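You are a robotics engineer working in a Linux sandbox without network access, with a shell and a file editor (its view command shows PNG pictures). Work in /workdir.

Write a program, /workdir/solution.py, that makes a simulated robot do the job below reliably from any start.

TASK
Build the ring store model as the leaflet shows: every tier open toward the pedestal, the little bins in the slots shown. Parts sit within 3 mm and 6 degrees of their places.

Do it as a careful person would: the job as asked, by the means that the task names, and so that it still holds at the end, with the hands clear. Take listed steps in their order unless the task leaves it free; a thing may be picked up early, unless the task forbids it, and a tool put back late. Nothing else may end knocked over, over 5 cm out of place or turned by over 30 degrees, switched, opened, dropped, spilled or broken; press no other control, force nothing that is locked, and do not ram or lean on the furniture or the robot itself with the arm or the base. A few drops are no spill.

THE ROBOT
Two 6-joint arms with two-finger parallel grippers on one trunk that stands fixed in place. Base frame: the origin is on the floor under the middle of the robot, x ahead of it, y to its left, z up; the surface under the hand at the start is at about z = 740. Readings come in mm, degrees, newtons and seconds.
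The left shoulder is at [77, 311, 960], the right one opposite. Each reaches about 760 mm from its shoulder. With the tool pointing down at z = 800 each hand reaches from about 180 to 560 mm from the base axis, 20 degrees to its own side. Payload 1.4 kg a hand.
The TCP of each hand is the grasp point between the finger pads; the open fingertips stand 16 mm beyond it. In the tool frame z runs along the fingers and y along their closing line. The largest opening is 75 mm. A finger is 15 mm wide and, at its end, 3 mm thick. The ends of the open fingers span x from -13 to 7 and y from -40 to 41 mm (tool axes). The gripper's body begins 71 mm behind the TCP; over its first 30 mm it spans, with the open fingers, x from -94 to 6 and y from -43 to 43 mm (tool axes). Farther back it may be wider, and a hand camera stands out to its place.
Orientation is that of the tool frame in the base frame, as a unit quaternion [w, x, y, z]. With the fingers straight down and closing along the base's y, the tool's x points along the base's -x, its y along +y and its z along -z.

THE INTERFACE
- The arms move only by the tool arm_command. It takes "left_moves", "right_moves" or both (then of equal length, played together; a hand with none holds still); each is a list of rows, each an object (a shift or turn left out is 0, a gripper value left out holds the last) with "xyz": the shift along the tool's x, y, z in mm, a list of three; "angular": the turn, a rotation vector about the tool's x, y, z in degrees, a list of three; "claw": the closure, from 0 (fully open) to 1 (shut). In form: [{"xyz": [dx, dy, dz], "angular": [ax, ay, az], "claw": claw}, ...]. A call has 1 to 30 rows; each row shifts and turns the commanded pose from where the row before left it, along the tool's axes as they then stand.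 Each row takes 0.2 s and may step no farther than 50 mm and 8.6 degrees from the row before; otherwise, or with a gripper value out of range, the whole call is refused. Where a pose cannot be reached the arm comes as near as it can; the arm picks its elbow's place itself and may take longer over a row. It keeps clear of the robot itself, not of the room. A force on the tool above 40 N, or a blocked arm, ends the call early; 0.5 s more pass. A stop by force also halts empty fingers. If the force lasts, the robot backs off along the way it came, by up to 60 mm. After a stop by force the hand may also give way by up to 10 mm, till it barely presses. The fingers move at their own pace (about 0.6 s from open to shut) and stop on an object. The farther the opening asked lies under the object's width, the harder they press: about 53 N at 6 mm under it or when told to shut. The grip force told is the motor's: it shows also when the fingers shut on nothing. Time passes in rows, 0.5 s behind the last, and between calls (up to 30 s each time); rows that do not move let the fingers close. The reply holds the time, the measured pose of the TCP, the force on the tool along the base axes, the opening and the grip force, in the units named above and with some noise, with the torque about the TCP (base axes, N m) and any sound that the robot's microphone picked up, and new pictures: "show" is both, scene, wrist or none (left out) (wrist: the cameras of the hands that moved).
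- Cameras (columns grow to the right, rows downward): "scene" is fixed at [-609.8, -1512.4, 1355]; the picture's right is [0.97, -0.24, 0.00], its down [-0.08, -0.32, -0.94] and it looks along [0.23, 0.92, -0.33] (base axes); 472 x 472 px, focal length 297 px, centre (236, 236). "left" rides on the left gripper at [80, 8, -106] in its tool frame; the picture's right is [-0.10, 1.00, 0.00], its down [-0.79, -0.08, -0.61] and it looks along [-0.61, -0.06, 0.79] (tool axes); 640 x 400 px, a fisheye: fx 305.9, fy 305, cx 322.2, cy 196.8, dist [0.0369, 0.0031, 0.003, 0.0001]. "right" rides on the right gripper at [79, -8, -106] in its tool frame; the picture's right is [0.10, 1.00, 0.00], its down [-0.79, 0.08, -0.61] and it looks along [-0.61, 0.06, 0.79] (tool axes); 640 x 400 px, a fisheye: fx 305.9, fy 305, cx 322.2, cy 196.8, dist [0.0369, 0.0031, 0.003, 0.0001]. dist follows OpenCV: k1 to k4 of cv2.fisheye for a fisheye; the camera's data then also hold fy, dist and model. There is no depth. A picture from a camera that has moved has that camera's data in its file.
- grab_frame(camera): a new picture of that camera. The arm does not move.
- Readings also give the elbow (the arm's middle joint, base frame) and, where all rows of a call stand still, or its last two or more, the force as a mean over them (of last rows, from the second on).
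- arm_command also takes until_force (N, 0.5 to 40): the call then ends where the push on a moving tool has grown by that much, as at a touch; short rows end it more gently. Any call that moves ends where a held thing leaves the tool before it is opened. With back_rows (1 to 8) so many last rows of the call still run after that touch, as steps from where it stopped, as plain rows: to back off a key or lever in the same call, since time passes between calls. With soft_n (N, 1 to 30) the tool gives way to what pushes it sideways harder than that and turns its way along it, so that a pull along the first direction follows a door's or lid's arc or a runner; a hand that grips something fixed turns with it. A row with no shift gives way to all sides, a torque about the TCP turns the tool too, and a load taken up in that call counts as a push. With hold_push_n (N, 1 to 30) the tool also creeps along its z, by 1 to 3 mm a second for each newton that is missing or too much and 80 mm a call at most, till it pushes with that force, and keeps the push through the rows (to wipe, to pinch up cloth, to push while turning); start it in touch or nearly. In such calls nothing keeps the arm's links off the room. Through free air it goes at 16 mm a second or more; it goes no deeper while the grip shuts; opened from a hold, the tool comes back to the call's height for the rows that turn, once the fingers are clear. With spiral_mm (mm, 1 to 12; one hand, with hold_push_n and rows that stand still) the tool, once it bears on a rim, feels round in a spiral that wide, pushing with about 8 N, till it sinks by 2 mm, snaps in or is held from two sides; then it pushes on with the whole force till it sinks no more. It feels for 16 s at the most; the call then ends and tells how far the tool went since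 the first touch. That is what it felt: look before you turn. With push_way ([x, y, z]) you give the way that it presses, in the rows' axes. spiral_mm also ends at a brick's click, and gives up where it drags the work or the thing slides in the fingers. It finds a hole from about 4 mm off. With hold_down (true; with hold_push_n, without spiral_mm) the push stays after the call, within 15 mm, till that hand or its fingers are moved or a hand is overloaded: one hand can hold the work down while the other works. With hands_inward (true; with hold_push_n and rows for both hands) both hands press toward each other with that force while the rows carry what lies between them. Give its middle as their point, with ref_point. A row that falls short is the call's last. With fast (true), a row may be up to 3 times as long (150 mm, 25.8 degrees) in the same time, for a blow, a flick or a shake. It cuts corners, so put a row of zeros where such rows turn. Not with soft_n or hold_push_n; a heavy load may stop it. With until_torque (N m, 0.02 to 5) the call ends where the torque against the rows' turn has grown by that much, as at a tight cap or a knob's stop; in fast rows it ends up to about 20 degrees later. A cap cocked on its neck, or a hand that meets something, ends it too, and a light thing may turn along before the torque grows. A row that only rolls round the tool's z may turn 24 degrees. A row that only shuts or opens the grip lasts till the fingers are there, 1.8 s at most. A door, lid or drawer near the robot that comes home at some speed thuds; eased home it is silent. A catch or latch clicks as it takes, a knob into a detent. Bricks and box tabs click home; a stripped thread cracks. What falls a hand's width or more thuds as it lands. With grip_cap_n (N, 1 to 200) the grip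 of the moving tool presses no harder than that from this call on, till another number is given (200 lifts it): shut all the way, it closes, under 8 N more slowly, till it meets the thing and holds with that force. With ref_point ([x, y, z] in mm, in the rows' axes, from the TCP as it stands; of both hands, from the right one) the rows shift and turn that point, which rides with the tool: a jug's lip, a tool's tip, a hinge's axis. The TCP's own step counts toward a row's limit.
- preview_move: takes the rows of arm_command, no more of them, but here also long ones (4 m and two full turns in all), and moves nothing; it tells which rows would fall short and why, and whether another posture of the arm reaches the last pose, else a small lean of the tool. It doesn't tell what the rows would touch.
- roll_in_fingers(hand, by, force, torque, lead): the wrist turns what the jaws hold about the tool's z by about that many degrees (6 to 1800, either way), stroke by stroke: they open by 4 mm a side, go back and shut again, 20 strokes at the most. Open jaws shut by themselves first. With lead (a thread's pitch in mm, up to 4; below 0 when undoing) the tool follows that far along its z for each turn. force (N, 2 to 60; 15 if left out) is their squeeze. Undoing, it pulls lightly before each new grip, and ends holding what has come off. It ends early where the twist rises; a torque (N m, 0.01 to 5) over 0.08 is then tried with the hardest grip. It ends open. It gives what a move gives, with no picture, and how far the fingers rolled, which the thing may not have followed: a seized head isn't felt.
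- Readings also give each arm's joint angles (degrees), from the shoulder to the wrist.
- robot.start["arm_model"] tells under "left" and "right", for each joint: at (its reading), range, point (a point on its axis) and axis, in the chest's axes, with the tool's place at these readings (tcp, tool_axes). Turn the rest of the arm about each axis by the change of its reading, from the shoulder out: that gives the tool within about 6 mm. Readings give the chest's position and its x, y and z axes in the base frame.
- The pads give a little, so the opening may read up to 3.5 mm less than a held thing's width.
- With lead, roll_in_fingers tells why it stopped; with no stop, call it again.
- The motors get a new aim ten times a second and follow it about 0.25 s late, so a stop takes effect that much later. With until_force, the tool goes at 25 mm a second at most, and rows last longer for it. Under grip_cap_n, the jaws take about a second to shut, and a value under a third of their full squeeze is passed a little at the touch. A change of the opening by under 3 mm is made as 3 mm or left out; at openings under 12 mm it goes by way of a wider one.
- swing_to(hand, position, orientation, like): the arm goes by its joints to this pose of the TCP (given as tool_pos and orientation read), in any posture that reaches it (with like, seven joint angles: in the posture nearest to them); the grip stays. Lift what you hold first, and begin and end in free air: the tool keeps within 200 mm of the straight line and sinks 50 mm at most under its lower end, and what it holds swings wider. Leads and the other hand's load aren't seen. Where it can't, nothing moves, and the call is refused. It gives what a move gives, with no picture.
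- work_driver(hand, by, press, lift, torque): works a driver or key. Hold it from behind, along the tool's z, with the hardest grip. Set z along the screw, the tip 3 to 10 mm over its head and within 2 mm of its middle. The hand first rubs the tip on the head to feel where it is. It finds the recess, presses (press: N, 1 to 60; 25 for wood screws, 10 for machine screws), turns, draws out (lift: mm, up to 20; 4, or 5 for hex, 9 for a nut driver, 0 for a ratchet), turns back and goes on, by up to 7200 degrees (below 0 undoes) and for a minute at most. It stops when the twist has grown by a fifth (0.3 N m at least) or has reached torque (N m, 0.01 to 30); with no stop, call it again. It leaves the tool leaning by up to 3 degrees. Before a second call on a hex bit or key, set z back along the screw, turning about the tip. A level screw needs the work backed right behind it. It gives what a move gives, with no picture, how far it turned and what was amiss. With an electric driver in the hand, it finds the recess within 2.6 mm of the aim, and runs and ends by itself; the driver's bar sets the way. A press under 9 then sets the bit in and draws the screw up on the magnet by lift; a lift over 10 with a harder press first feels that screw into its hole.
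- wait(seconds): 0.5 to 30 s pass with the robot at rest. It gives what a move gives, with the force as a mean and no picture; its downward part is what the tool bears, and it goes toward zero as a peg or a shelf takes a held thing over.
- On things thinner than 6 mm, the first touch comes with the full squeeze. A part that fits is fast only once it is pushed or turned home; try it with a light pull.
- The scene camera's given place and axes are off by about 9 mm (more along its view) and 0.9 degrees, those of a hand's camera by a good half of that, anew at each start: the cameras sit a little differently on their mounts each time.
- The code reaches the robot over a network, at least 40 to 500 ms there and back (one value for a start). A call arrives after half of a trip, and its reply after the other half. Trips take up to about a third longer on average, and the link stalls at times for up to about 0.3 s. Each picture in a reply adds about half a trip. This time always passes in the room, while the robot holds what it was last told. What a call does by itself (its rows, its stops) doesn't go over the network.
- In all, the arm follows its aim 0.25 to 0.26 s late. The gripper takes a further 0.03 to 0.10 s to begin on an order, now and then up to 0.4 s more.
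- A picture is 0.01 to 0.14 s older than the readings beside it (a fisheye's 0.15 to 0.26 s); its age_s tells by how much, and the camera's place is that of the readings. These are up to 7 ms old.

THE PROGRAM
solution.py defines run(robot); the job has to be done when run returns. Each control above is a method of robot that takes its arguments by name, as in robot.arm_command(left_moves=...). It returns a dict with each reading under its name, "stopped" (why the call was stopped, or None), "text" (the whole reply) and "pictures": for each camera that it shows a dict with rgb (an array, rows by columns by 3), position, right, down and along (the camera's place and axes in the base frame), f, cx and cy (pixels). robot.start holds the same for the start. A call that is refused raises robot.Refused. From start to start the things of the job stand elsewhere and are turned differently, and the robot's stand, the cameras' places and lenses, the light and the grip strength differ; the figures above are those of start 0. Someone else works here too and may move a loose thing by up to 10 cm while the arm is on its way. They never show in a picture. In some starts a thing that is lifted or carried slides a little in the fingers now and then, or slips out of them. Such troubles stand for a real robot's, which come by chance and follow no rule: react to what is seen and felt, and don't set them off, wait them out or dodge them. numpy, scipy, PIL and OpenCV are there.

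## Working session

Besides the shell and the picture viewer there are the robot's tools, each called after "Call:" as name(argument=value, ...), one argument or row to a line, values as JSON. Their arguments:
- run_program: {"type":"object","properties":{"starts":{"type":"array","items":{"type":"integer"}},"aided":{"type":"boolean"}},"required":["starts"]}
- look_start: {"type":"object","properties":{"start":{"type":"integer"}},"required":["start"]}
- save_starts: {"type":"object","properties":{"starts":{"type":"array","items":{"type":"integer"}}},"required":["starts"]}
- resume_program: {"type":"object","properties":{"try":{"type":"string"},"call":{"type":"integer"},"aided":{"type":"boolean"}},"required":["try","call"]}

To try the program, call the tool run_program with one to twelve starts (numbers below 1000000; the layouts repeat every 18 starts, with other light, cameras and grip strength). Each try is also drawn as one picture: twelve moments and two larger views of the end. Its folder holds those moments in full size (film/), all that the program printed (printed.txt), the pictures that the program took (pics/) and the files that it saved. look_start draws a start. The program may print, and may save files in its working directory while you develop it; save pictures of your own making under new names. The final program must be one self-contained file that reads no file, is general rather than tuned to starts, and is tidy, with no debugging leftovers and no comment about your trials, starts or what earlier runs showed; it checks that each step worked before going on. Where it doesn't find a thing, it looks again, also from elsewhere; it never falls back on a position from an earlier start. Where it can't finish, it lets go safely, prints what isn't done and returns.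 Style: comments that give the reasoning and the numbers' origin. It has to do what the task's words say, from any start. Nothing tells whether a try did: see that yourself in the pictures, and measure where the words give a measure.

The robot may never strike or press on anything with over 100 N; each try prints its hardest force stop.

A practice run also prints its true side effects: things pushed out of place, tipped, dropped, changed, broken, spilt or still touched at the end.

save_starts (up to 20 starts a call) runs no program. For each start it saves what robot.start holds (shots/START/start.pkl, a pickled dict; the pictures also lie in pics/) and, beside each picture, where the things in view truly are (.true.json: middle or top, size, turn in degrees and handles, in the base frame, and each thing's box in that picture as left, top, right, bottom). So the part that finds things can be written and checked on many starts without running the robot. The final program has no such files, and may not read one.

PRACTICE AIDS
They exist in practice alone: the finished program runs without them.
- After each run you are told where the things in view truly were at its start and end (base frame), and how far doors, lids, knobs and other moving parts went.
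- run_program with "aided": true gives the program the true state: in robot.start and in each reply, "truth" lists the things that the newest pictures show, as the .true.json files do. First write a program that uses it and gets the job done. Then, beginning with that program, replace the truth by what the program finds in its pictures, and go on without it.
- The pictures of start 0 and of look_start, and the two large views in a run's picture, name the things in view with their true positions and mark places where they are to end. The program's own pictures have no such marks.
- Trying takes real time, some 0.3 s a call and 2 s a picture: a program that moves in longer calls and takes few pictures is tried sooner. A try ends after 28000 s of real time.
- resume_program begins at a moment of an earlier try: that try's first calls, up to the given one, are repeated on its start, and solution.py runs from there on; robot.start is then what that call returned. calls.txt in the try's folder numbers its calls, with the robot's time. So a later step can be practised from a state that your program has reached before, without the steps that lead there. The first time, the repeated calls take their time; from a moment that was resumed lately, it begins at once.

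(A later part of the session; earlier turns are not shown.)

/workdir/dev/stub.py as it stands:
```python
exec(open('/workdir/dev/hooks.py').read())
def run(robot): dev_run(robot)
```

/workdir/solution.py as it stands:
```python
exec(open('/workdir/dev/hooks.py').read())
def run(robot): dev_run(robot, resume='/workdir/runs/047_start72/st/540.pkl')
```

Call:
resume_program(
  try="047_start72",
  call=540,
)

```text
start 72: the program ran to its end; ended at 2109 s after 127 calls; force stops 0; side effects: none; picture: runs/048_start72/film.png
truly, at the start (base frame, mm): model base middle [478.0, 46.0, 751.0], turned -88.0 degrees; rack tier middle [290.0, 257.0, 762.0], turned -37.0 degrees; rack tier middle [384.0, 250.0, 762.0], turned 79.0 degrees; rack tier middle [295.0, 474.0, 762.0], turned 49.0 degrees; model bin middle [372.0, -393.0, 755.0], turned 97.0 degrees; model bin middle [334.0, -502.0, 755.0], turned 62.0 degrees; rack tier middle [294.0, 128.0, 762.0], turned -18.0 degrees; rack tier middle [465.0, 392.0, 762.0], turned -52.0 degrees; rack tier middle [331.0, 359.0, 762.0], turned 65.0 degrees; model bin middle [296.0, -402.0, 755.0], turned 144.0 degrees; model bin middle [420.0, -152.0, 755.0], turned -94.0 degrees; rack tier middle [482.0, 266.0, 762.0], turned 157.0 degrees; rack tier middle [683.0, 404.0, 762.0], turned 115.0 degrees; rack tier middle [414.0, 516.0, 762.0], turned 163.0 degrees; model bin middle [310.0, -110.0, 755.0], turned 70.0 degrees; model bin middle [513.0, -181.0, 755.0], turned -66.0 degrees
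truly, at the end (base frame, mm): model base middle [478.0, 46.0, 751.0], turned -88.0 degrees; rack tier middle [526.0, -33.0, 815.0], turned -123.0 degrees; rack tier middle [519.0, 129.0, 815.0], turned -53.0 degrees; model bin middle [522.0, -29.0, 772.0], turned 58.0 degrees; model bin middle [523.0, -32.0, 850.0], turned 58.0 degrees; rack tier middle [525.0, -33.0, 776.0], turned -123.0 degrees; rack tier middle [519.0, 129.0, 776.0], turned -53.0 degrees; rack tier middle [519.0, 128.0, 854.0], turned -53.0 degrees; model bin middle [518.0, 125.0, 850.0], turned 127.0 degrees; rack tier middle [526.0, -33.0, 854.0], turned -123.0 degrees; rack tier middle [548.0, 48.0, 854.0], turned -88.0 degrees; model bin middle [516.0, 126.0, 772.0], turned 126.0 degrees; model bin middle [546.0, 48.0, 850.0], turned -88.0 degrees; model bin middle [522.0, -30.0, 811.0], turned 58.0 degrees; curved tie beam middle [549.0, 48.0, 880.0], turned -88.0 degrees; model pedestal middle [407.0, 43.0, 782.0], turned 5.0 degrees
Setback: the right arm fell short: stopped in row 13 (right hand): the held thing left the tool; the commanded pose is now the measured one.
Setback: the pedestal has slipped out of the fingers.
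calls 667 MB 327 real 769 missing []
```

```bash
cd /workdir && cat runs/048_start72/log.txt | cut -c1-200 | head -90; cat dev/lastpics.py; python dev/lastpics.py 048
```

```text
== call 540 real 574 beam [609. 322. -93.] Lw9y35p30 cost 4.1 -> beam 
  sight 0.78 moved [-3.   2.4  0.2 -0. ]
  sight 0.75 moved [ 2.5 -1.2  1.  -0.3]
  grip 0 8.2 37.4
  548 rel [ -1.8 -14.1  68.4 -11.8  16.3  -0. ] site [0.5 1.2 2.3] 0.55 load 0.89 [-3.2  4.3 19.5] f [-3. -0.  0.]
  552 rel [ 0.7  3.7 17.7  0.7 -0.   0.2] site [-0.6 -1.6 -1. ] 0.46 load 0.84 [ 0.7 -1.2  0.3] f [0. 1. 3.]
  554 rel [ 1.2  1.8 13.4  1.1 -0.1 -0.2] site [-0.7 -2.1 -0.8] 0.46 load 0.85 [-0.1  0.2 -0. ] f [1. 1. 3.]
  555 rel [0.1 0.8 4.1 0.2 0.  0.2] site [-0.3 -1.  -1.3] 0.47 load 0.84 [ 0.1 -0.1  0.1] f [-1.  3.  5.]
  556 rel [-0.3  0.8  4.2  0.6 -0.2  0.3] site [ 0.5 -0.1 -1.6] 0.46 load 0.85 [ 0. -0. -0.] f [-2.  3.  7.]
  559 rel [ 0.9  1.9 13.3  0.5  0.2  0.4] site [-0.6 -1.6 -1.2] 0.45 load 0.84 [ 0.1 -0.2 -0.1] f [-1.  2.  2.]
  561 rel [-0.   1.1 15.2  1.  -0.1  0.2] site [-0.  -1.7 -1. ] 0.46 load 0.84 [ 0.2 -0.2  0.1] f [0. 2. 1.]
  562 rel [-0.1 -0.4  3.5  0.1 -0.   0.2] site [-0.5 -1.  -1.5] 0.47 load 0.85 [-0.1  0.  -0. ] f [-5.  3.  5.]
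  563 rel [-1.3 -0.6 -0.1 -0.5 -0.   0.2] site [-0.3 -0.6 -1.8] 0.47 load 0.83 [ 0.5 -0.6  0.3] f [-4.  2.  6.]
  grip 27 27.2 0.1
  sits True [0.6 0.  0.3] [ 0.4 -0.2 -0.4  0.1] site 0.54
== call 566 real 624 sign [ 438. -373.  149.] Rw60y-90p20 cost 0.1 -> sign 
  sight 0.80 moved [-2.8 -1.5  2.2 -0.3]
  sight 0.78 moved [-0.2 -0.8 -0.1  0.5]
  grip 0 59.5 13.1
  574 rel [-7.4 12.5 44.9  3.5 -0.4  0.6] site [-2.3 -6.3  1.4] 0.59 load 0.73 [-1.6 -0.9  1.7] f [ 0. -0.  2.]
  578 rel [ 1.1 -1.6  9.7 -2.5 -0.8  0.3] site [-1.3 -6.7  2.1] 0.58 load 0.71 [ 0.6 -0.6 -1.7] f [-0. -0.  2.]
  579 rel [-0.5 -0.1  1.3 -2.3 -0.4  0.2] site [-0.4 -6.6  2.5] 0.57 load 0.80 [ 0.1 -0.2 -0. ] f [-0. -2.  5.]
  grip 75.0 75.0 0.0
  sits True [2.  0.5 0.9] [-0.6 -1.5  0.3  0.6] site 0.58
== call 582 real 648 pedestal [ 539. -365.    0.] Rw31y0p10 cost 0.0 -> pedestal 
  sight 0.64 moved [ 2.7 -2.2  0.7 -0. ]
  sight 0.65 moved [ 0.2 -0.5  2.  -0. ]
  grip 0 30.0 14.4
    call 589 ['stopped in row 13 (right hand): the held thing left the tool; the commanded pose is now the measured one']
!! Setback: the right arm fell short: stopped in row 13 (right hand): the held thing left the tool; the commanded pose is now the measured one.
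!! Setback: the pedestal has slipped out of the fingers.
   cand pedestal [ 427. -285.  740.   -0.] 0.21 n1 0s
   cand pedestal [403. -21. 754.  -0.] 0.17 n2 0s
   cand pedestal on its back [ 616. -330.  740.   50.] 0.55 n2 1s
   cand pedestal on its back [411.  -6. 754. -44.] 0.23 n3 0s
   cand pedestal on its back [ 617. -341.  740.   38.] 0.59 n4 1s
 seek pedestal 600 -> ('pedestal on its back', array([ 617., -341.,  740.,   38.]), 0.59)
== call 600 real 676 pedestal on its back [ 617. -341.   38.] Rw31y-90p40 cost 1.9 -> [ 530. -240.    0.] 
  sight 0.65 moved [ 2.1 -0.1  1.3  0.2]
  sight 0.72 moved [-1.   1.3  0.8  0. ]
  grip 0 30.0 12.8
  grip 51 51.0 0.1
  sight 0.62 moved [-0.5  2.4 -0.7 -0. ]
== call 614 real 692 pedestal [ 532. -237.    0.] Rw31y0p10 cost 0.0 -> pedestal 
  sight 0.65 moved [ 1.5 -3.2 -1.3 -0. ]
  sight 0.65 moved [ 3.5  0.5  3.2 -0. ]
  sight 0.66 moved [-1.2 -0.6 -2.8 -0. ]
  sight 0.67 moved [ 1.5  0.2  3.2 -0. ]
  grip 0 30.0 13.7
  625 rel [ 6.8  6.5 36.3  0.7  0.2  0.3] site [ 1.5 -3.1  2.5] 0.60 load 0.55 [-3.2  9.1 -0.7] f [-0. -1.  2.]
  629 rel [ 2.8 -3.  13.  -0.9 -0.6  0.2] site [ 0.9 -2.2  3.4] 0.62 load 0.61 [ 0.1 -0.2  0.1] f [ 1. -0.  2.]
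  631 rel [ 1.5 -1.7 13.  -0.6 -0.3  0.1] site [ 0.7 -2.   3.2] 0.62 load 0.63 [ 0.  0. -0.] f [-0. -2.  2.]
  632 rel [ 1.   0.1 -1.7 -0.  -0.4 -0.1] site [ 1.2 -2.   3. ] 0.61 load 0.56 [ 0.2 -0.1 -0.6] f [-6. -7.  2.]
  grip 51 51.0 0.2
  sits True [ 0.7 -1.   0.2] [ 0.7  0.2 -1.1 -0. ] site 0.61
== call 635 real 726 figure [ 402. -300.   41.] Rw18y-90p10 cost 1.1 -> [ 410. -310.  180.] 
  sight 0.63 moved [-0.6  0.2  2.2 -0.3]
  sight 0.69 moved [ 1.2 -1.2  0.1 -0.3]
  grip 0 17.5 15.4
  grip 38 37.5 0.1
  sight 0.56 moved [ 1.   0.4 -0.1 -1.5]
== call 646 real 740 figure [ 403. -312.  178.] Rw18y90p20 cost 0.1 -> figure 
  sight 0.60 moved [ 0.2  1.5  0.6 -0.4]
  sight 0.68 moved [-2.2 -1.9  1.9  0.3]
  grip 0 17.5 15.0
  655 rel [-6.6 -5.2 56.5 -0.2  0.7  0.7] site [0.4 2.9 2.1] 0.57 load 0.61 [ 0.  -2.8  0.3] f [-7. -8. -3.]
  662 rel [-1.6  1.6 11.7  0.7  0.6 -0.2] site [-0.6  2.1  3.5] 0.60 load 0.60 [-0.1  0.1  0.1] f [ 1. -0.  2.]
  663 rel [-0.2 -0.2  0.5  0.1 -0.1 -0.3] site [-0.8  2.3  3.4] 0.63 load 0.56 [ 0.   0.1 -0.2] f [-2. -4.  4.]
  grip 38 38.5 0.0
  sits True [ 0.8 -0.5  0.4] [-0.4  0.7 -0.6 -0.1] site 0.59
!! calls 667 MB 327 real 769 missing []
import sys,glob,cv2,numpy as np
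ims=[]
for d in sorted(glob.glob(f'/workdir/runs/{sys.argv[1]}_*')):
    f=sorted(glob.glob(d+'/pics/*t.png'))[-1]; im=cv2.imread(f); im=np.clip(im*(130/im.mean())**.7,0,255).astype(np.uint8)[::-1,::-1].copy()
    cv2.putText(im,d.split('_')[-1],(10,25),0,.8,(0,255,255),2); ims.append(im)
while len(ims)%2: ims.append(0*ims[0])
cv2.imwrite('/workdir/pics/a.png',np.vstack([np.hstack(ims[i:i+2]) for i in range(0,len(ims),2)]))
```

```bash
cd /workdir && awk '/^== call 186/{f=1} f{print} /^== call/&&!/call 186/{if(f)exit}' runs/047_start72/log.txt | cut -c1-170; echo ----; awk '/^== call 28 /{f=1} f{print; n++} n>40{exit}' runs/047_start70/log.txt | cut -c1-170
```

```text
== call 186 real 392 tier [277. 164. -60.] Rw44y-180p20 cost 0.8 -> tier 2 of the right tower 
  sight 0.50 moved [ 2.7  6.3  0.9 -0.7]
  sight 0.47 moved [-0.8  2.   2.9  0.3]
  grip 0 43.8 15.9
  196 rel [-2.1  3.5 48.4 -0.7 -0.9  0.9] site [ 0.3  5.4 -1.3] 0.60 load 0.36 [-4.4 -1.9 -0.1] f [ 6.  3. -2.]
  199 rel [ 0.2 -0.3  7.   0.3  0.4  0.4] site [-1.3  5.4  1.6] 0.62 load 0.37 [ 0.4 -0.5 -0. ] f [-0. -2.  2.]
  201 rel [-0.5 -0.1  6.8 -0.2  0.1 -0.4] site [-1.   5.3  1.4] 0.61 load 0.37 [ 0.3 -0.4  0.1] f [-5. -3.  1.]
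  202 rel [-0.5 -0.3  5.  -0.3 -0.  -0.2] site [-1.3  5.3  2.4] 0.62 load 0.36 [-0.   0.1 -0.1] f [-6. -4.  3.]
  203 rel [-0.8 -0.4  4.8 -0.3 -0.2 -0. ] site [-1.5  5.4  2.6] 0.62 load 0.37 [-0.2  0.1  0.2] f [-8. -5.  4.]
  206 rel [-2.3  0.2 10.7  0.3  0.5 -0.2] site [-1.4  5.9  1.9] 0.60 load 0.36 [ 0.1 -0.3  0.2] f [-0. -1.  1.]
  207 rel [-1.1 -1.1  5.  -0.1  0.2 -0.2] site [-1.5  5.5  2.6] 0.62 load 0.36 [-0.   0.2 -0.1] f [-4. -3.  3.]
  208 rel [-1.2 -1.1  5.   0.   0.1 -0. ] site [-1.6  5.5  2.8] 0.62 load 0.36 [-0.1  0.   0.1] f [-8. -5.  5.]
  211 rel [-2.3  1.5 15.1  0.8  0.9  0. ] site [-1.5  5.3  2.2] 0.60 load 0.36 [ 0.2 -0.3  0.1] f [0. 0. 3.]
  212 rel [-0.5  0.2  4.7  0.2 -0.3  0.1] site [-1.7  5.3  2.9] 0.62 load 0.36 [-0.4  0.5  0. ] f [-3. -3.  6.]
  213 rel [-0.4 -0.1  4.6 -0.2 -0.3  0.1] site [-2.3  5.7  3.5] 0.61 load 0.36 [ 0.1 -0.2  0.1] f [-8. -6.  6.]
  217 rel [-4.3  0.8 13.7  0.7  0.7  0.1] site [0.  5.2 0.4] 0.61 load 0.38 [-0.  -0.1  0.2] f [ 1. -1.  2.]
  218 rel [-1.5 -1.1  5.   0.1  0.   0.1] site [-1.5  5.3  2.6] 0.62 load 0.38 [ 0.1 -0.1  0. ] f [-3. -2.  5.]
  219 rel [-1.5 -1.3  5.  -0.2 -0.1  0.1] site [-2.3  5.4  3.2] 0.62 load 0.38 [ 0.1 -0.1  0.1] f [-8. -5.  6.]
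  222 rel [-1.9 -0.2 10.6  0.5  0.5  0.1] site [-1.4  6.2  1.9] 0.62 load 0.37 [-0.2  0.   0.2] f [-2. -1.  3.]
  223 rel [-0.3 -1.3  5.1  0.2 -0.   0.1] site [-1.5  5.7  2.8] 0.62 load 0.38 [ 0.1 -0.1 -0. ] f [-4. -3.  4.]
  224 rel [-0.5 -1.1  5.1  0.5 -0.  -0. ] site [-1.9  5.6  3.3] 0.63 load 0.38 [-0.1  0.  -0. ] f [-6. -4.  6.]
  227 rel [-3.4  2.  12.3  1.2  0.6  0.2] site [-1.3  5.4  1.9] 0.60 load 0.37 [-0.2  0.2  0. ] f [ 2. -0.  2.]
  228 rel [-0.5 -0.1  5.2  0.3  0.   0.1] site [-1.8  5.2  2.5] 0.62 load 0.37 [ 0.2 -0.3  0. ] f [-5. -3.  5.]
  229 rel [-1.1  0.1  4.9  0.7  0.2  0.1] site [-2.   5.1  3.1] 0.62 load 0.37 [-0.3  0.5 -0.1] f [-6. -4.  6.]
  233 rel [-2.1 -1.7  7.8 -0.1  0.2  0.2] site [-1.1  5.5  1.5] 0.62 load 0.37 [ 0.3 -0.5  0.2] f [-2. -3.  1.]
  235 rel [-2.8 -0.5 10.6  0.7  0.8  0.1] site [-1.4  5.7  2.3] 0.62 load 0.36 [-0.   0.1 -0.1] f [ 1. -1.  2.]
  236 rel [-1.1 -0.6  5.2  0.4  0.1 -0.1] site [-2.   5.2  2.9] 0.63 load 0.38 [ 0.  -0.1  0.1] f [-3. -3.  4.]
  237 rel [-1.6 -0.2  4.9  0.7 -0.1  0. ] site [-2.3  5.4  3.6] 0.62 load 0.37 [-0.1  0.1  0.1] f [-3. -4.  6.]
  240 rel [-1.7  0.7 12.4  1.1  0.8 -0.4] site [-1.4  5.8  2. ] 0.62 load 0.36 [-0.2  0.3  0.1] f [ 0. -1.  3.]
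  241 rel [ 0.7  0.3  4.6  0.7 -0.3 -0.4] site [-2.1  5.4  2.9] 0.63 load 0.37 [-0.1 -0.   0.2] f [-3. -3.  4.]
  242 rel [ 0.7  0.3  4.7  0.6 -0.3 -0.4] site [-2.3  5.4  3.5] 0.62 load 0.38 [ 0.1 -0.2  0. ] f [-4. -3.  6.]
  248 rel [ 0.3 -0.3  8.7  1.3 -3.8 -3.1] site [-1.5  4.9  2. ] 0.63 load 0.43 [ 0.2 -1.4  4.7] f [ 1. -0.  2.]
  251 rel [-3.3  1.6 11.1  0.3  0.7  0. ] site [-1.3  5.   2. ] 0.62 load 0.42 [-0.1  0.2 -0.1] f [ 1. -1.  2.]
  252 rel [-0.8 -0.1 -0.   0.  -0.1 -0.1] site [-1.7  5.2  1.9] 0.63 load 0.42 [-0.1  0.1 -0.3] f [-4. -2.  5.]
  grip 60 59.8 0.1
  sits True [ 0.6 -0.   0.3] [-0.4 -0.2 -0.2 -0.2] site 0.54
== call 255 real 523 tier [437. 495. 161.] Lw58y-90p10 cost 1.5 -> [ 440.  470. -150.] 
----
== call 28 real 136 tier [ 454.  300. -168.] Lw58y90p30 cost 0.3 -> tier 1 of the left tower 
  sight 0.51 moved [ 1.3 -2.   1.4  0.1]
  sight 0.52 moved [-0.8  0.2  0.1 -0.4]
  grip 0 56.8 16.9
!! Setback: the tier does not show in the fingers.
  grip 74 73.5 0.1
  sight -0.06 moved [ 0.  0.  0. -0.]
!! Setback: a tier is not where it was.
   cand tier [478. 163. 740.   6.] 0.27 n4 1s
   cand tier [376.  26. 754. -89.] 0.22 n2 1s
   cand tier on its left [476. 169. 740.  98.] 0.12 n4 1s
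   cand tier on its left [384.  26. 754.   2.] 0.18 n2 1s
   cand tier on its right [477. 158. 740. -83.] 0.19 n4 1s
   cand tier on its right [366.  44. 754. -90.] 0.28 n2 1s
   cand tier on its front [ 491.  149.  740. -172.] 0.12 n4 1s
   cand tier on its front [394.  27. 754. -86.] 0.20 n2 1s
   cand tier on its back [ 480.  159.  740. -175.] 0.47 n4 1s
   cand tier on its back [376.  26. 754. 178.] 0.17 n2 1s
   cand tier upside down [404. 229. 740.  43.] 0.21 n1 1s
   cand tier upside down [362.  41. 754.   0.] 0.28 n1 1s
   cand tier [478. 163. 740.   6.] 0.26 n4 1s
   cand tier on its left [477. 162. 740. 100.] 0.17 n4 1s
   cand tier on its right [481. 159. 740. -85.] 0.17 n4 1s
   cand tier on its front [487. 158. 740.  -8.] 0.14 n4 1s
   cand tier on its back [ 478.  161.  740. -174.] 0.47 n4 1s
   cand tier upside down [478. 164. 740.   2.] 0.29 n4 1s
 seek tier 65 -> ('tier on its back', array([ 478.,  161.,  740., -174.]), 0.47)
== call 65 real 209 tier on its back [ 478.  161. -174.] Lw39y-180p20 cost 4.1 -> [530. 140. 120.]  on its back
  sight 0.57 moved [-1.5  1.4  1.3 -0.6]
  sight 0.43 moved [-6.6  3.3  1.1  6.2]
  sight 0.57 moved [-3.8 -0.9 -1.2  1.4]
  sight 0.55 moved [ 1.4  1.4  0.4 -0.1]
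  grip 0 42.2 16.5
  grip 55 55.0 0.1
  sight 0.56 moved [-0.3 -0.2  0.5 -0. ]
== call 82 real 230 tier on its back [529. 141. 121.] Lw58y-90p40 cost 2.3 -> [380. 260. 134.] 
  sight 0.55 moved [-0.3  3.2  0.1  0.6]
  sight 0.60 moved [-0.7  1.1  0.2 -0.4]
  grip 0 57.6 16.5
  grip 74 73.7 0.1
  sight 0.56 moved [-1.2  3.7 -0.2 -0.7]
```

```bash
cd /workdir && sed -n 14,135p src/55_plan.py
```

```text
# Where a fallen part can be pinched: the closing line, the width, and x, y and z of points in its upright frame.
X, Y, Z = np.eye(3)
PINCHES = {"tier": [(X, 58, [0], (-16, 0, 16), (6, 20, 33)), (Y, 44, (-24.5, 24.5), [0], (10, 30)),
                    (Z, 39, (-24.5, 24.5), [0], [19.5])],
           "bin": [(X, 36, [0], (-19, 0, 19), [24]), (X, 33, [0], (-17, 0, 17), [8]),
                   (Y, 55, (-10, 0, 10), [0], [24]), (Y, 52, (-9, 0, 9), [0], [8])],
           "sign": [(X, 60, [0], [0], (5, 22, 38)), (Y, 5, (-21, 21), [0], [38]), (Z, 48, (-21, 21), [0], [24])],
           "pedestal": [(X, 31, [0], [0], [44]), (X, 22, [0], [0], (16, 30)), (X, 40, [0], [0], [1.2]),
                        (Z, 55, [0], [0], [27.5])],
           "figure": [(X, 18, [0], [-11.9], [66.8]), (X, 18, [0], [23.7], [72]), (Y, 48, [0], [4.2], [67]),
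                      (X, 26, [0], [0], [16]), (Y, 26, [0], [0], [16]),
                      (unit(3 * Y + Z), 11, [0], [-5.4], [46.8]), (unit(9 * Z - 2 * Y), 6, [0], [8], [71.6])]}
LEAN = {"tier": 24, "bin": 12, "sign": 14, "pedestal": 20, "figure": 8}      # about half of what would tip each over


def clear_of(shape, hand, opening):
    """Whether the open hand gets to a pose from straight above without touching the shape."""
    balls = hand_balls(opening)
    points = apply(hand, balls[:, :3]) + np.arange(0, 66, 5)[:, None, None] * UP
    return (shape.depth(points.reshape(-1, 3)).reshape(-1, len(balls)) > balls[:, 3] + balls[:, 4]).all()


@lru_cache(maxsize=None)
def grasps_of(kind):
    grasps = []

    def add(point, yaws, pad, width, play, cost, pitches=(-30, -20, -10, 0, 10, 20, 25, 30, 35, 40, 45, 50), skew=0):
        """`pad(pitch)` is the point of the finger pads, in tool x and z, that goes to `point`.

        With a skew the hand comes down askew, and the closing fingers turn the part into line.
        """
        entry, aim = min(width + 2 * play, OPEN), 0 if play > 0 else width + 12
        for yaw, pitch, turn in product(yaws, pitches, {skew, -skew}):
            x, z = pad(pitch)
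            hand, pick = (shift(*point) @ hand_down(yaw + a, pitch) @ shift(-x, 0, -z) for a in (0, turn))
            balls = hand_balls(entry, width).copy()
            if play < 0:    # what is inside the bin can touch nothing else
                balls[apply(hand, balls[:, :3])[:, 2] < 31, 3] = -50
            # Steep hands keep the camera clear of things and give it the better view.
            grasps.append(Grasp(hand, pick, entry, width, aim, cost + ((pitch - 10) / 45) ** 2, balls))

    def tip(ahead):
        return lambda pitch: (-1 + ahead(pitch) * np.cos(pitch * RAD), 16 - ahead(pitch) * np.sin(pitch * RAD))

    far = (40, 45, 50)
    if kind == "tier":
        add((0, 0, 36), (90, -90), lambda pitch: (-7, 0), 58, 8, 0)
        for side in (-1, 1):
            add((0, 16 * side, 33), (-90 * side,), lambda pitch: (-3, 6), 58, 8, 0.8, far)
            add((24.5 * side, 0, 30), (0, 180), lambda pitch: (-3, 6), 44, 8, 0.8)
    elif kind == "bin":
        # A finger flares to one side, so its tip stands off the middle to leave equal room at the rim.
        add((0, 0, 14), (90, -90), tip(lambda pitch: 0.31 * pitch - 6), 16, -7.5, 0, range(-15, 46, 5))
        add((0, 0, 25), (90, -90), lambda pitch: (-3, 6), 37, 10, 1)
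        add((0, 0, 25), (0, 180), lambda pitch: (-3, 6), 56, 9, 1)
        add((0, 0, 25), (90, -90), lambda pitch: (-3, 6), 37, 17, 2, far, skew=22)
    elif kind == "beam":
        for angle, x in ((-35, 18), (-35, 0), (-17.5, 0), (0, 0), (17.5, 0), (35, 0), (35, -18)):
            point = apply(shift(0, -164.7, 0) @ rot(2, angle), [x, 165.8 if angle % 35 else 164.7, 9])
            add(point, (angle, angle + 180), lambda pitch: (-1.5, 13), 9, 9, (abs(angle) + abs(x)) / 50)
            add(point + 4 * UP, (angle, angle + 180), lambda pitch: (-1.5, 13), 9, 22, 4, far, skew=30)
    elif kind == "sign":
        add((0, 0, 38), (90, -90), lambda pitch: (-3, 6), 60, 7.5, 0)
        add((0, 0, 36), (0, 180), lambda pitch: (-3, 6), 5, 10, 0.7)
        add((0, 0, 36), (0, 180), lambda pitch: (-3, 6), 5, 22, 2, far, skew=25)
    elif kind == "pedestal":
        add((0, 0, 46), range(0, 360, 15), lambda pitch: (-3, 6), 31, 10, 0)
    elif kind == "figure":
        add((0, -11.9, 66.8), (90, -90), lambda pitch: (-4, 4), 18, 10, 0)
        add((0, 4.2, 67), (0, 180), lambda pitch: (-3, 6), 48, 8, 0.8)
        add((0, 24, 73), (-90,), lambda pitch: (-2, 8), 18, 10, 1.5, np.arange(25, 45, 1.5))    # reaches farthest
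        add((0, -11.9, 66.8), (90, -90), lambda pitch: (-4, 4), 18, 22, 2, far, skew=20)
    else:
        part, rest = RESTS[kind]
        pitches = (-50, -45, -40, -35, -30, 0, 20, 30, 35, 37.5, 40, 42.5, 45, 47.5, 50, 55, 60)
        for line, width, *spots in PINCHES[part]:
            line = rest[:3, :3] @ line
            yaw = np.arctan2(line[1], line[0]) / RAD
            for x, y, z in apply(rest, list(product(*spots))) if abs(line[2]) < 0.2 else ():
                # 12 mm keep the fingertips off the table; the higher the point, the freer the hand.
                pinch = (x, y, max(z, 12)), (yaw + 90, yaw - 90), lambda pitch: (-1.5, 9), width
                cost = (SHAPES[kind].high[2] - z) / 50
                add(*pinch, 8 if part == "tier" else 10, cost, pitches)
                if width < 40 and part != "tier":
                    add(*pinch, 19, cost + 2, (30, 37.5, 42.5, 45), skew=25)
        grasps = [grasp for grasp in grasps if clear_of(SHAPES[kind], grasp.pick, grasp.entry)]
    return grasps


@lru_cache(maxsize=None)
def hand_balls(*openings):
    """Balls that fill the wrist and the hand at these openings: tool x, y, z, radius, and the room each needs."""
    balls = [(x, y, -70, 16, 7) for x in (-86, -58, -30, -3) for y in (-46, -16, 16, 46)]
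    balls += [(-44, 0, -110, 33, 7), (-44, 0, -140, 33, 7), (-44, 0, -170, 42, 7)]
    balls += [(85, y, -113, 22, 7) for y in (-8, 8)] + [(55, 0, -115, 14, 7), (25, 0, -115, 14, 7)]
    for z, count in ((14.3, 2), (5, 3), (-5, 4), (-17, 4), (-30, 4), (-44, 5)):
        near, far, thick = (np.interp(-z, -FINGER_CUTS[:, 0], FINGER_CUTS[:, k]) for k in (1, 2, 3))
        for x, radius in np.linspace((near - thick / 2, thick / 2), (far + thick / 3, thick / 3), count):
            balls += [(x, side * (opening / 2 + radius), z, radius, 2) for side in (-1, 1) for opening in openings]
    return np.array(balls)


class Room:
    """Distances to the table and to the things on it, each taken as solid from its top down.

    A pose that is clear of them is also clear all the way up from there.
    """

    LEVELS = TABLE_Z + np.r_[0:60:3, 60:160:4, 160:290:16].astype(np.float32)

    def __init__(self, things, low=(100, -850), high=(950, 750), cell=4.0):
        self.low, self.cell = np.array(low, float), cell
        self.size = np.ceil((np.array(high) - low) / cell).astype(int)
        tops = np.full(self.size, TABLE_Z, np.float32)
        for thing in things:
            planes = thing.shape.planes @ inverse(thing.pose)
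            for corners, faces in zip(thing.shape.solids, thing.shape.faces):
                cells = self.cells(apply(thing.pose, corners))
                (i0, j0), (i1, j1) = cells.min(0), cells.max(0) + 1
                xy = self.low + cell * np.moveaxis(np.mgrid[i0:i1, j0:j1], 0, -1)
```

```bash
cd /workdir && cp dev/stub.py solution.py && cat dev/stat.py dev/truthchk.py
```

```text
import sys,re,glob,pickle
for d in sorted(sum([glob.glob(f'/workdir/runs/{a}*') for a in sys.argv[1:]],[])):
    L=open(d+'/log.txt').read().split('== call ')[1:]; out=[]
    try: T=pickle.load(open(d+'/trace.pkl','rb'))
    except Exception: continue
    starts=[int(b.split()[0]) for b in L]+[10**6]
    for b,a,e in zip(L,starts,starts[1:]):
        h=b.split('\n')[0]; m=re.match(r'\d+ real \d+ (.*?) \[.*\] (\S+) cost (\S+) -> (.*)',h)
        n=len(re.findall(r'\n  sight',b)); rel=len(re.findall(r' rel ',b))
        down=sum(1 for t,u in zip(T[1:],T) if a<t['call']<=e and t['by']=='go_on' and t['load'] and u['by']!='go_on')
        g=re.sub(r'y-?\d+','',m[2]); s=re.findall(r'Setback: (.*)\.',b)
        out.append(f"{a}:{m[1][:2]}{'>' if m[4].startswith('[') else ''}{g}"+(f'/p{n//2}' if n>3 else '')+(f'/d{down}' if down>1 else '')+(f'/r{rel}' if rel>2*down+3 else '')+('!' if s else ''))
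    print(d.split('/')[-1],' '.join(out))
# input: per run "base x y yaw; t x y z yaw; b x y z yaw ..."
import numpy as np,sys
exec(open('/workdir/dev/dev.py').read())
from scipy.optimize import least_squares
allb=[]
for line in sys.stdin:
    if not line.strip(): continue
    name,rest=line.split(':'); it=[x.split() for x in rest.split(';')]
    B=np.array(it[0],float); T=np.array([x[1:] for x in it[1:] if x[0]=='t'],float); N=np.array([x[1:] for x in it[1:] if x[0]=='b'],float)
    def places(x,y): return [upright(x[0],x[1],0,x[2])@tower_place(t,0)@shift(0,y,0) for t in range(3)]
    def off(P,p): 
        G=min(P,key=lambda G:np.linalg.norm(G[:2,3]-p[:2])); return apply(inverse(G),[p[0],p[1],0])[:2]
    x=least_squares(lambda x:np.r_[np.ravel([off(places(x,-5.9),p) for p in T]),2*(x[:2]-B[:2]),2*(x[2]-B[2])],B).x
    to=np.array([off(places(x,-5.9),p) for p in T]); bo=np.array([off(places(x,-9.7),p) for p in N]); allb+=list(bo)
    print(name,'tiers max',np.linalg.norm(to,axis=1).max().round(1),'bins',bo.round(1).tolist())
allb=np.array(allb); print('mean',allb.mean(0).round(2),'sd',allb.std(0).round(2),'max',np.linalg.norm(allb,axis=1).max().round(1))
```

Call:
run_program(
  starts=[74,75,76,77,78,79],
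)

```text
start 74: the program ran to its end; ended at 1642 s after 497 calls; force stops 0; side effects: none; picture: runs/049_start74/film.png
truly, at the start (base frame, mm): model base middle [417.0, -162.0, 751.0], turned -179.0 degrees; rack tier middle [228.0, -253.0, 762.0], turned 0.0 degrees; rack tier middle [293.0, 33.0, 762.0], turned -84.0 degrees; rack tier middle [280.0, 345.0, 762.0], turned -128.0 degrees; model bin middle [233.0, -382.0, 755.0], turned 29.0 degrees; model bin middle [510.0, -329.0, 755.0], turned -142.0 degrees; rack tier middle [500.0, 43.0, 762.0], turned -151.0 degrees; rack tier middle [315.0, 151.0, 762.0], turned -102.0 degrees; rack tier middle [304.0, 240.0, 762.0], turned 8.0 degrees; model bin middle [380.0, -632.0, 755.0], turned -157.0 degrees; model bin middle [275.0, -628.0, 755.0], turned -80.0 degrees; rack tier middle [385.0, 19.0, 762.0], turned 15.0 degrees; rack tier middle [434.0, 143.0, 762.0], turned -96.0 degrees; rack tier middle [449.0, 255.0, 762.0], turned 68.0 degrees; model bin middle [512.0, -511.0, 755.0], turned -73.0 degrees; model bin middle [466.0, -604.0, 755.0], turned -128.0 degrees
truly, at the end (base frame, mm): model base middle [417.0, -162.0, 751.0], turned -179.0 degrees; rack tier middle [499.0, -204.0, 776.0], turned -144.0 degrees; rack tier middle [418.0, -231.0, 815.0], turned -179.0 degrees; rack tier middle [337.0, -206.0, 854.0], turned 146.0 degrees; model bin middle [418.0, -228.0, 850.0], turned 0.0 degrees; model bin middle [498.0, -201.0, 772.0], turned -144.0 degrees; rack tier middle [337.0, -206.0, 815.0], turned 146.0 degrees; rack tier middle [337.0, -206.0, 776.0], turned 146.0 degrees; rack tier middle [499.0, -204.0, 815.0], turned -144.0 degrees; model bin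 middle [417.0, -226.0, 811.0], turned 0.0 degrees; model bin middle [338.0, -202.0, 772.0], turned -34.0 degrees; rack tier middle [418.0, -230.0, 776.0], turned -179.0 degrees; rack tier middle [499.0, -204.0, 854.0], turned -144.0 degrees; rack tier middle [418.0, -231.0, 854.0], turned -179.0 degrees; model bin middle [338.0, -202.0, 811.0], turned -34.0 degrees; model bin middle [340.0, -202.0, 850.0], turned -35.0 degrees
calls 497 MB 382 real 881 missing []

start 75: the program ran to its end; ended at 1298 s after 425 calls; force stops 0; side effects: none; picture: runs/049_start75/film.png
truly, at the start (base frame, mm): model base middle [445.0, -10.0, 751.0], turned -90.0 degrees; rack tier middle [274.0, 192.0, 762.0], turned -3.0 degrees; rack tier middle [277.0, 62.0, 762.0], turned -81.0 degrees; rack tier middle [289.0, 434.0, 762.0], turned 105.0 degrees; model bin middle [275.0, -49.0, 755.0], turned 60.0 degrees; model bin middle [598.0, -246.0, 755.0], turned -18.0 degrees; rack tier middle [305.0, 305.0, 762.0], turned 178.0 degrees; rack tier middle [365.0, 198.0, 762.0], turned 144.0 degrees; rack tier middle [372.0, 407.0, 762.0], turned -5.0 degrees; model bin middle [295.0, -347.0, 755.0], turned 83.0 degrees; model bin middle [441.0, -361.0, 755.0], turned 70.0 degrees; rack tier middle [685.0, 313.0, 762.0], turned 143.0 degrees; rack tier middle [467.0, 280.0, 762.0], turned 65.0 degrees; rack tier middle [471.0, 431.0, 762.0], turned 53.0 degrees; model bin middle [365.0, -230.0, 755.0], turned 61.0 degrees; model bin middle [595.0, -163.0, 755.0], turned -166.0 degrees
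truly, at the end (base frame, mm): model base middle [445.0, -10.0, 751.0], turned -90.0 degrees; rack tier middle [488.0, -91.0, 776.0], turned -125.0 degrees; rack tier middle [488.0, -91.0, 815.0], turned -125.0 degrees; rack tier middle [488.0, 71.0, 854.0], turned -55.0 degrees; model bin middle [486.0, -89.0, 811.0], turned -126.0 degrees; model bin middle [510.0, -9.0, 811.0], turned -89.0 degrees; rack tier middle [514.0, -10.0, 776.0], turned -90.0 degrees; rack tier middle [488.0, 71.0, 815.0], turned -55.0 degrees; rack tier middle [488.0, 71.0, 776.0], turned -55.0 degrees; model bin middle [485.0, -89.0, 850.0], turned -126.0 degrees; model bin middle [485.0, -90.0, 772.0], turned 55.0 degrees; rack tier middle [488.0, -91.0, 854.0], turned -125.0 degrees; rack tier middle [514.0, -10.0, 854.0], turned -90.0 degrees; rack tier middle [514.0, -10.0, 815.0], turned -90.0 degrees; model bin middle [485.0, 69.0, 850.0], turned 126.0 degrees; model bin middle [509.0, -9.0, 850.0], turned -89.0 degrees
calls 425 MB 392 real 725 missing []

start 76: the program ran to its end; ended at 1381 s after 428 calls; force stops 0; side effects: none; picture: runs/049_start76/film.png
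truly, at the start (base frame, mm): model base middle [441.0, -156.0, 751.0], turned -94.0 degrees; rack tier middle [231.0, -78.0, 762.0], turned 35.0 degrees; rack tier middle [242.0, 159.0, 762.0], turned -133.0 degrees; rack tier middle [228.0, 55.0, 762.0], turned 129.0 degrees; model bin middle [190.0, -680.0, 755.0], turned 5.0 degrees; model bin middle [285.0, -473.0, 755.0], turned 140.0 degrees; rack tier middle [362.0, 54.0, 762.0], turned -80.0 degrees; rack tier middle [247.0, 267.0, 762.0], turned 53.0 degrees; rack tier middle [344.0, 264.0, 762.0], turned 103.0 degrees; model bin middle [253.0, -565.0, 755.0], turned 130.0 degrees; model bin middle [371.0, -539.0, 755.0], turned -22.0 degrees; rack tier middle [348.0, 170.0, 762.0], turned -147.0 degrees; rack tier middle [429.0, 137.0, 762.0], turned -87.0 degrees; rack tier middle [656.0, 127.0, 762.0], turned -47.0 degrees; model bin middle [386.0, -368.0, 755.0], turned -46.0 degrees; model bin middle [463.0, -397.0, 755.0], turned 93.0 degrees
truly, at the end (base frame, mm): model base middle [441.0, -156.0, 751.0], turned -94.0 degrees; rack tier middle [478.0, -239.0, 815.0], turned -129.0 degrees; rack tier middle [479.0, -239.0, 776.0], turned -129.0 degrees; rack tier middle [490.0, -78.0, 815.0], turned -59.0 degrees; model bin middle [506.0, -159.0, 850.0], turned 85.0 degrees; model bin middle [477.0, -237.0, 772.0], turned 50.0 degrees; rack tier middle [490.0, -78.0, 776.0], turned -59.0 degrees; rack tier middle [478.0, -239.0, 854.0], turned -129.0 degrees; rack tier middle [509.0, -160.0, 854.0], turned -94.0 degrees; model bin middle [475.0, -237.0, 811.0], turned -130.0 degrees; model bin middle [506.0, -160.0, 811.0], turned 86.0 degrees; rack tier middle [509.0, -160.0, 815.0],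 turned -94.0 degrees; rack tier middle [510.0, -160.0, 776.0], turned -94.0 degrees; rack tier middle [490.0, -78.0, 854.0], turned -59.0 degrees; model bin middle [487.0, -80.0, 772.0], turned -59.0 degrees; model bin middle [475.0, -237.0, 850.0], turned 50.0 degrees
Setback: a tier is not where it was.
Setback: the left arm fell short: a pose was out of reach.
calls 428 MB 390 real 778 missing []

start 77: the program ran to its end; ended at 1272 s after 425 calls; force stops 0; side effects: none; picture: runs/049_start77/film.png
truly, at the start (base frame, mm): model base middle [404.0, -174.0, 751.0], turned -89.0 degrees; rack tier middle [226.0, -79.0, 762.0], turned -83.0 degrees; rack tier middle [237.0, 39.0, 762.0], turned 128.0 degrees; rack tier middle [230.0, 217.0, 762.0], turned -102.0 degrees; model bin middle [234.0, -166.0, 755.0], turned -79.0 degrees; model bin middle [267.0, -397.0, 755.0], turned -17.0 degrees; rack tier middle [417.0, 42.0, 762.0], turned 84.0 degrees; rack tier middle [329.0, 70.0, 762.0], turned -84.0 degrees; rack tier middle [342.0, 175.0, 762.0], turned 115.0 degrees; model bin middle [277.0, -514.0, 755.0], turned -102.0 degrees; model bin middle [564.0, -554.0, 755.0], turned -134.0 degrees; rack tier middle [351.0, 276.0, 762.0], turned -128.0 degrees; rack tier middle [433.0, 169.0, 762.0], turned -75.0 degrees; rack tier middle [578.0, 296.0, 762.0], turned 21.0 degrees; model bin middle [393.0, -463.0, 755.0], turned 32.0 degrees; model bin middle [439.0, -357.0, 755.0], turned -75.0 degrees
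truly, at the end (base frame, mm): model base middle [404.0, -174.0, 751.0], turned -89.0 degrees; rack tier middle [449.0, -254.0, 776.0], turned -124.0 degrees; rack tier middle [448.0, -254.0, 854.0], turned -124.0 degrees; rack tier middle [449.0, -254.0, 815.0], turned -124.0 degrees; model bin middle [442.0, -93.0, 850.0], turned -54.0 degrees; rack tier middle [473.0, -173.0, 776.0], turned -89.0 degrees; rack tier middle [473.0, -173.0, 854.0], turned -89.0 degrees; model bin middle [447.0, -251.0, 850.0], turned -124.0 degrees; model bin middle [469.0, -172.0, 850.0], turned -89.0 degrees; rack tier middle [473.0, -173.0, 815.0], turned -89.0 degrees; rack tier middle [446.0, -92.0, 815.0], turned -54.0 degrees; rack tier middle [446.0, -92.0, 854.0], turned -54.0 degrees; model bin middle [446.0, -252.0, 811.0], turned 56.0 degrees; model bin middle [446.0, -252.0, 772.0], turned -124.0 degrees; model bin middle [469.0, -172.0, 811.0], turned 91.0 degrees; curved tie beam middle [473.0, -173.0, 880.0], turned -89.0 degrees
calls 425 MB 377 real 724 missing []

start 78: the program ran to its end; ended at 1399 s after 449 calls; force stops 0; side effects: none; picture: runs/049_start78/film.png
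truly, at the start (base frame, mm): model base middle [473.0, -31.0, 751.0], turned -77.0 degrees; rack tier middle [288.0, -72.0, 762.0], turned 90.0 degrees; rack tier middle [277.0, 126.0, 762.0], turned -136.0 degrees; rack tier middle [290.0, 251.0, 762.0], turned -140.0 degrees; model bin middle [278.0, -175.0, 755.0], turned -120.0 degrees; model bin middle [382.0, -253.0, 755.0], turned -1.0 degrees; rack tier middle [382.0, 191.0, 762.0], turned -95.0 degrees; rack tier middle [487.0, 208.0, 762.0], turned -57.0 degrees; rack tier middle [366.0, 380.0, 762.0], turned -176.0 degrees; model bin middle [302.0, -375.0, 755.0], turned -77.0 degrees; model bin middle [508.0, -410.0, 755.0], turned 118.0 degrees; rack tier middle [423.0, 513.0, 762.0], turned -107.0 degrees; rack tier middle [700.0, 281.0, 762.0], turned -114.0 degrees; rack tier middle [489.0, 359.0, 762.0], turned 145.0 degrees; model bin middle [369.0, -447.0, 755.0], turned 81.0 degrees; model bin middle [630.0, -329.0, 755.0], turned 160.0 degrees
truly, at the end (base frame, mm): model base middle [473.0, -31.0, 751.0], turned -77.0 degrees; rack tier middle [497.0, 57.0, 854.0], turned -42.0 degrees; rack tier middle [540.0, -15.0, 815.0], turned -77.0 degrees; rack tier middle [534.0, -100.0, 854.0], turned -112.0 degrees; model bin middle [495.0, 55.0, 850.0], turned 138.0 degrees; rack tier middle [497.0, 58.0, 776.0], turned -42.0 degrees; rack tier middle [540.0, -15.0, 776.0], turned -77.0 degrees; rack tier middle [497.0, 58.0, 815.0], turned -42.0 degrees; model bin middle [531.0, -98.0, 850.0], turned -112.0 degrees; model bin middle [530.0, -98.0, 772.0], turned 67.0 degrees; rack tier middle [533.0, -100.0, 776.0], turned -112.0 degrees; rack tier middle [534.0, -100.0, 815.0], turned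 -112.0 degrees; rack tier middle [540.0, -16.0, 854.0], turned -77.0 degrees; model bin middle [531.0, -99.0, 811.0], turned 68.0 degrees; model bin middle [538.0, -16.0, 850.0], turned -77.0 degrees; curved tie beam middle [541.0, -16.0, 880.0], turned -77.0 degrees
calls 449 MB 394 real 809 missing []

start 79: the program ran to its end; ended at 1449 s after 473 calls; force stops 0; side effects: none; picture: runs/049_start79/film.png
truly, at the start (base frame, mm): model base middle [395.0, -10.0, 751.0], turned -90.0 degrees; rack tier middle [224.0, 210.0, 762.0], turned -11.0 degrees; rack tier middle [326.0, 386.0, 762.0], turned -170.0 degrees; rack tier middle [225.0, 357.0, 762.0], turned -85.0 degrees; model bin middle [572.0, -305.0, 755.0], turned 162.0 degrees; model bin middle [294.0, -347.0, 755.0], turned 143.0 degrees; rack tier middle [324.0, 205.0, 762.0], turned -18.0 degrees; rack tier middle [229.0, 52.0, 762.0], turned -12.0 degrees; rack tier middle [314.0, 531.0, 762.0], turned -139.0 degrees; model bin middle [231.0, -49.0, 755.0], turned -64.0 degrees; model bin middle [377.0, -531.0, 755.0], turned -140.0 degrees; rack tier middle [438.0, 278.0, 762.0], turned 0.0 degrees; rack tier middle [511.0, 469.0, 762.0], turned -70.0 degrees; rack tier middle [419.0, 407.0, 762.0], turned 142.0 degrees; model bin middle [298.0, -425.0, 755.0], turned 88.0 degrees; model bin middle [221.0, -218.0, 755.0], turned -77.0 degrees
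truly, at the end (base frame, mm): model base middle [395.0, -10.0, 751.0], turned -90.0 degrees; rack tier middle [438.0, -91.0, 854.0], turned -125.0 degrees; rack tier middle [464.0, -10.0, 815.0], turned -90.0 degrees; rack tier middle [464.0, -10.0, 854.0], turned -90.0 degrees; model bin middle [461.0, -10.0, 811.0], turned 90.0 degrees; model bin middle [436.0, -89.0, 772.0], turned 55.0 degrees; rack tier middle [438.0, 71.0, 776.0], turned -55.0 degrees; rack tier middle [438.0, -91.0, 815.0], turned -125.0 degrees; rack tier middle [438.0, -91.0, 776.0], turned -125.0 degrees; model bin middle [459.0, -10.0, 850.0], turned 90.0 degrees; model bin middle [436.0, 69.0, 772.0], turned -55.0 degrees; rack tier middle [438.0, 71.0, 815.0], turned -55.0 degrees; rack tier middle [464.0, -10.0, 776.0], turned -90.0 degrees; rack tier middle [438.0, 71.0, 854.0], turned -55.0 degrees; model bin middle [434.0, -90.0, 850.0], turned 54.0 degrees; model bin middle [435.0, 67.0, 850.0], turned -54.0 degrees
calls 473 MB 393 real 809 missing []
```

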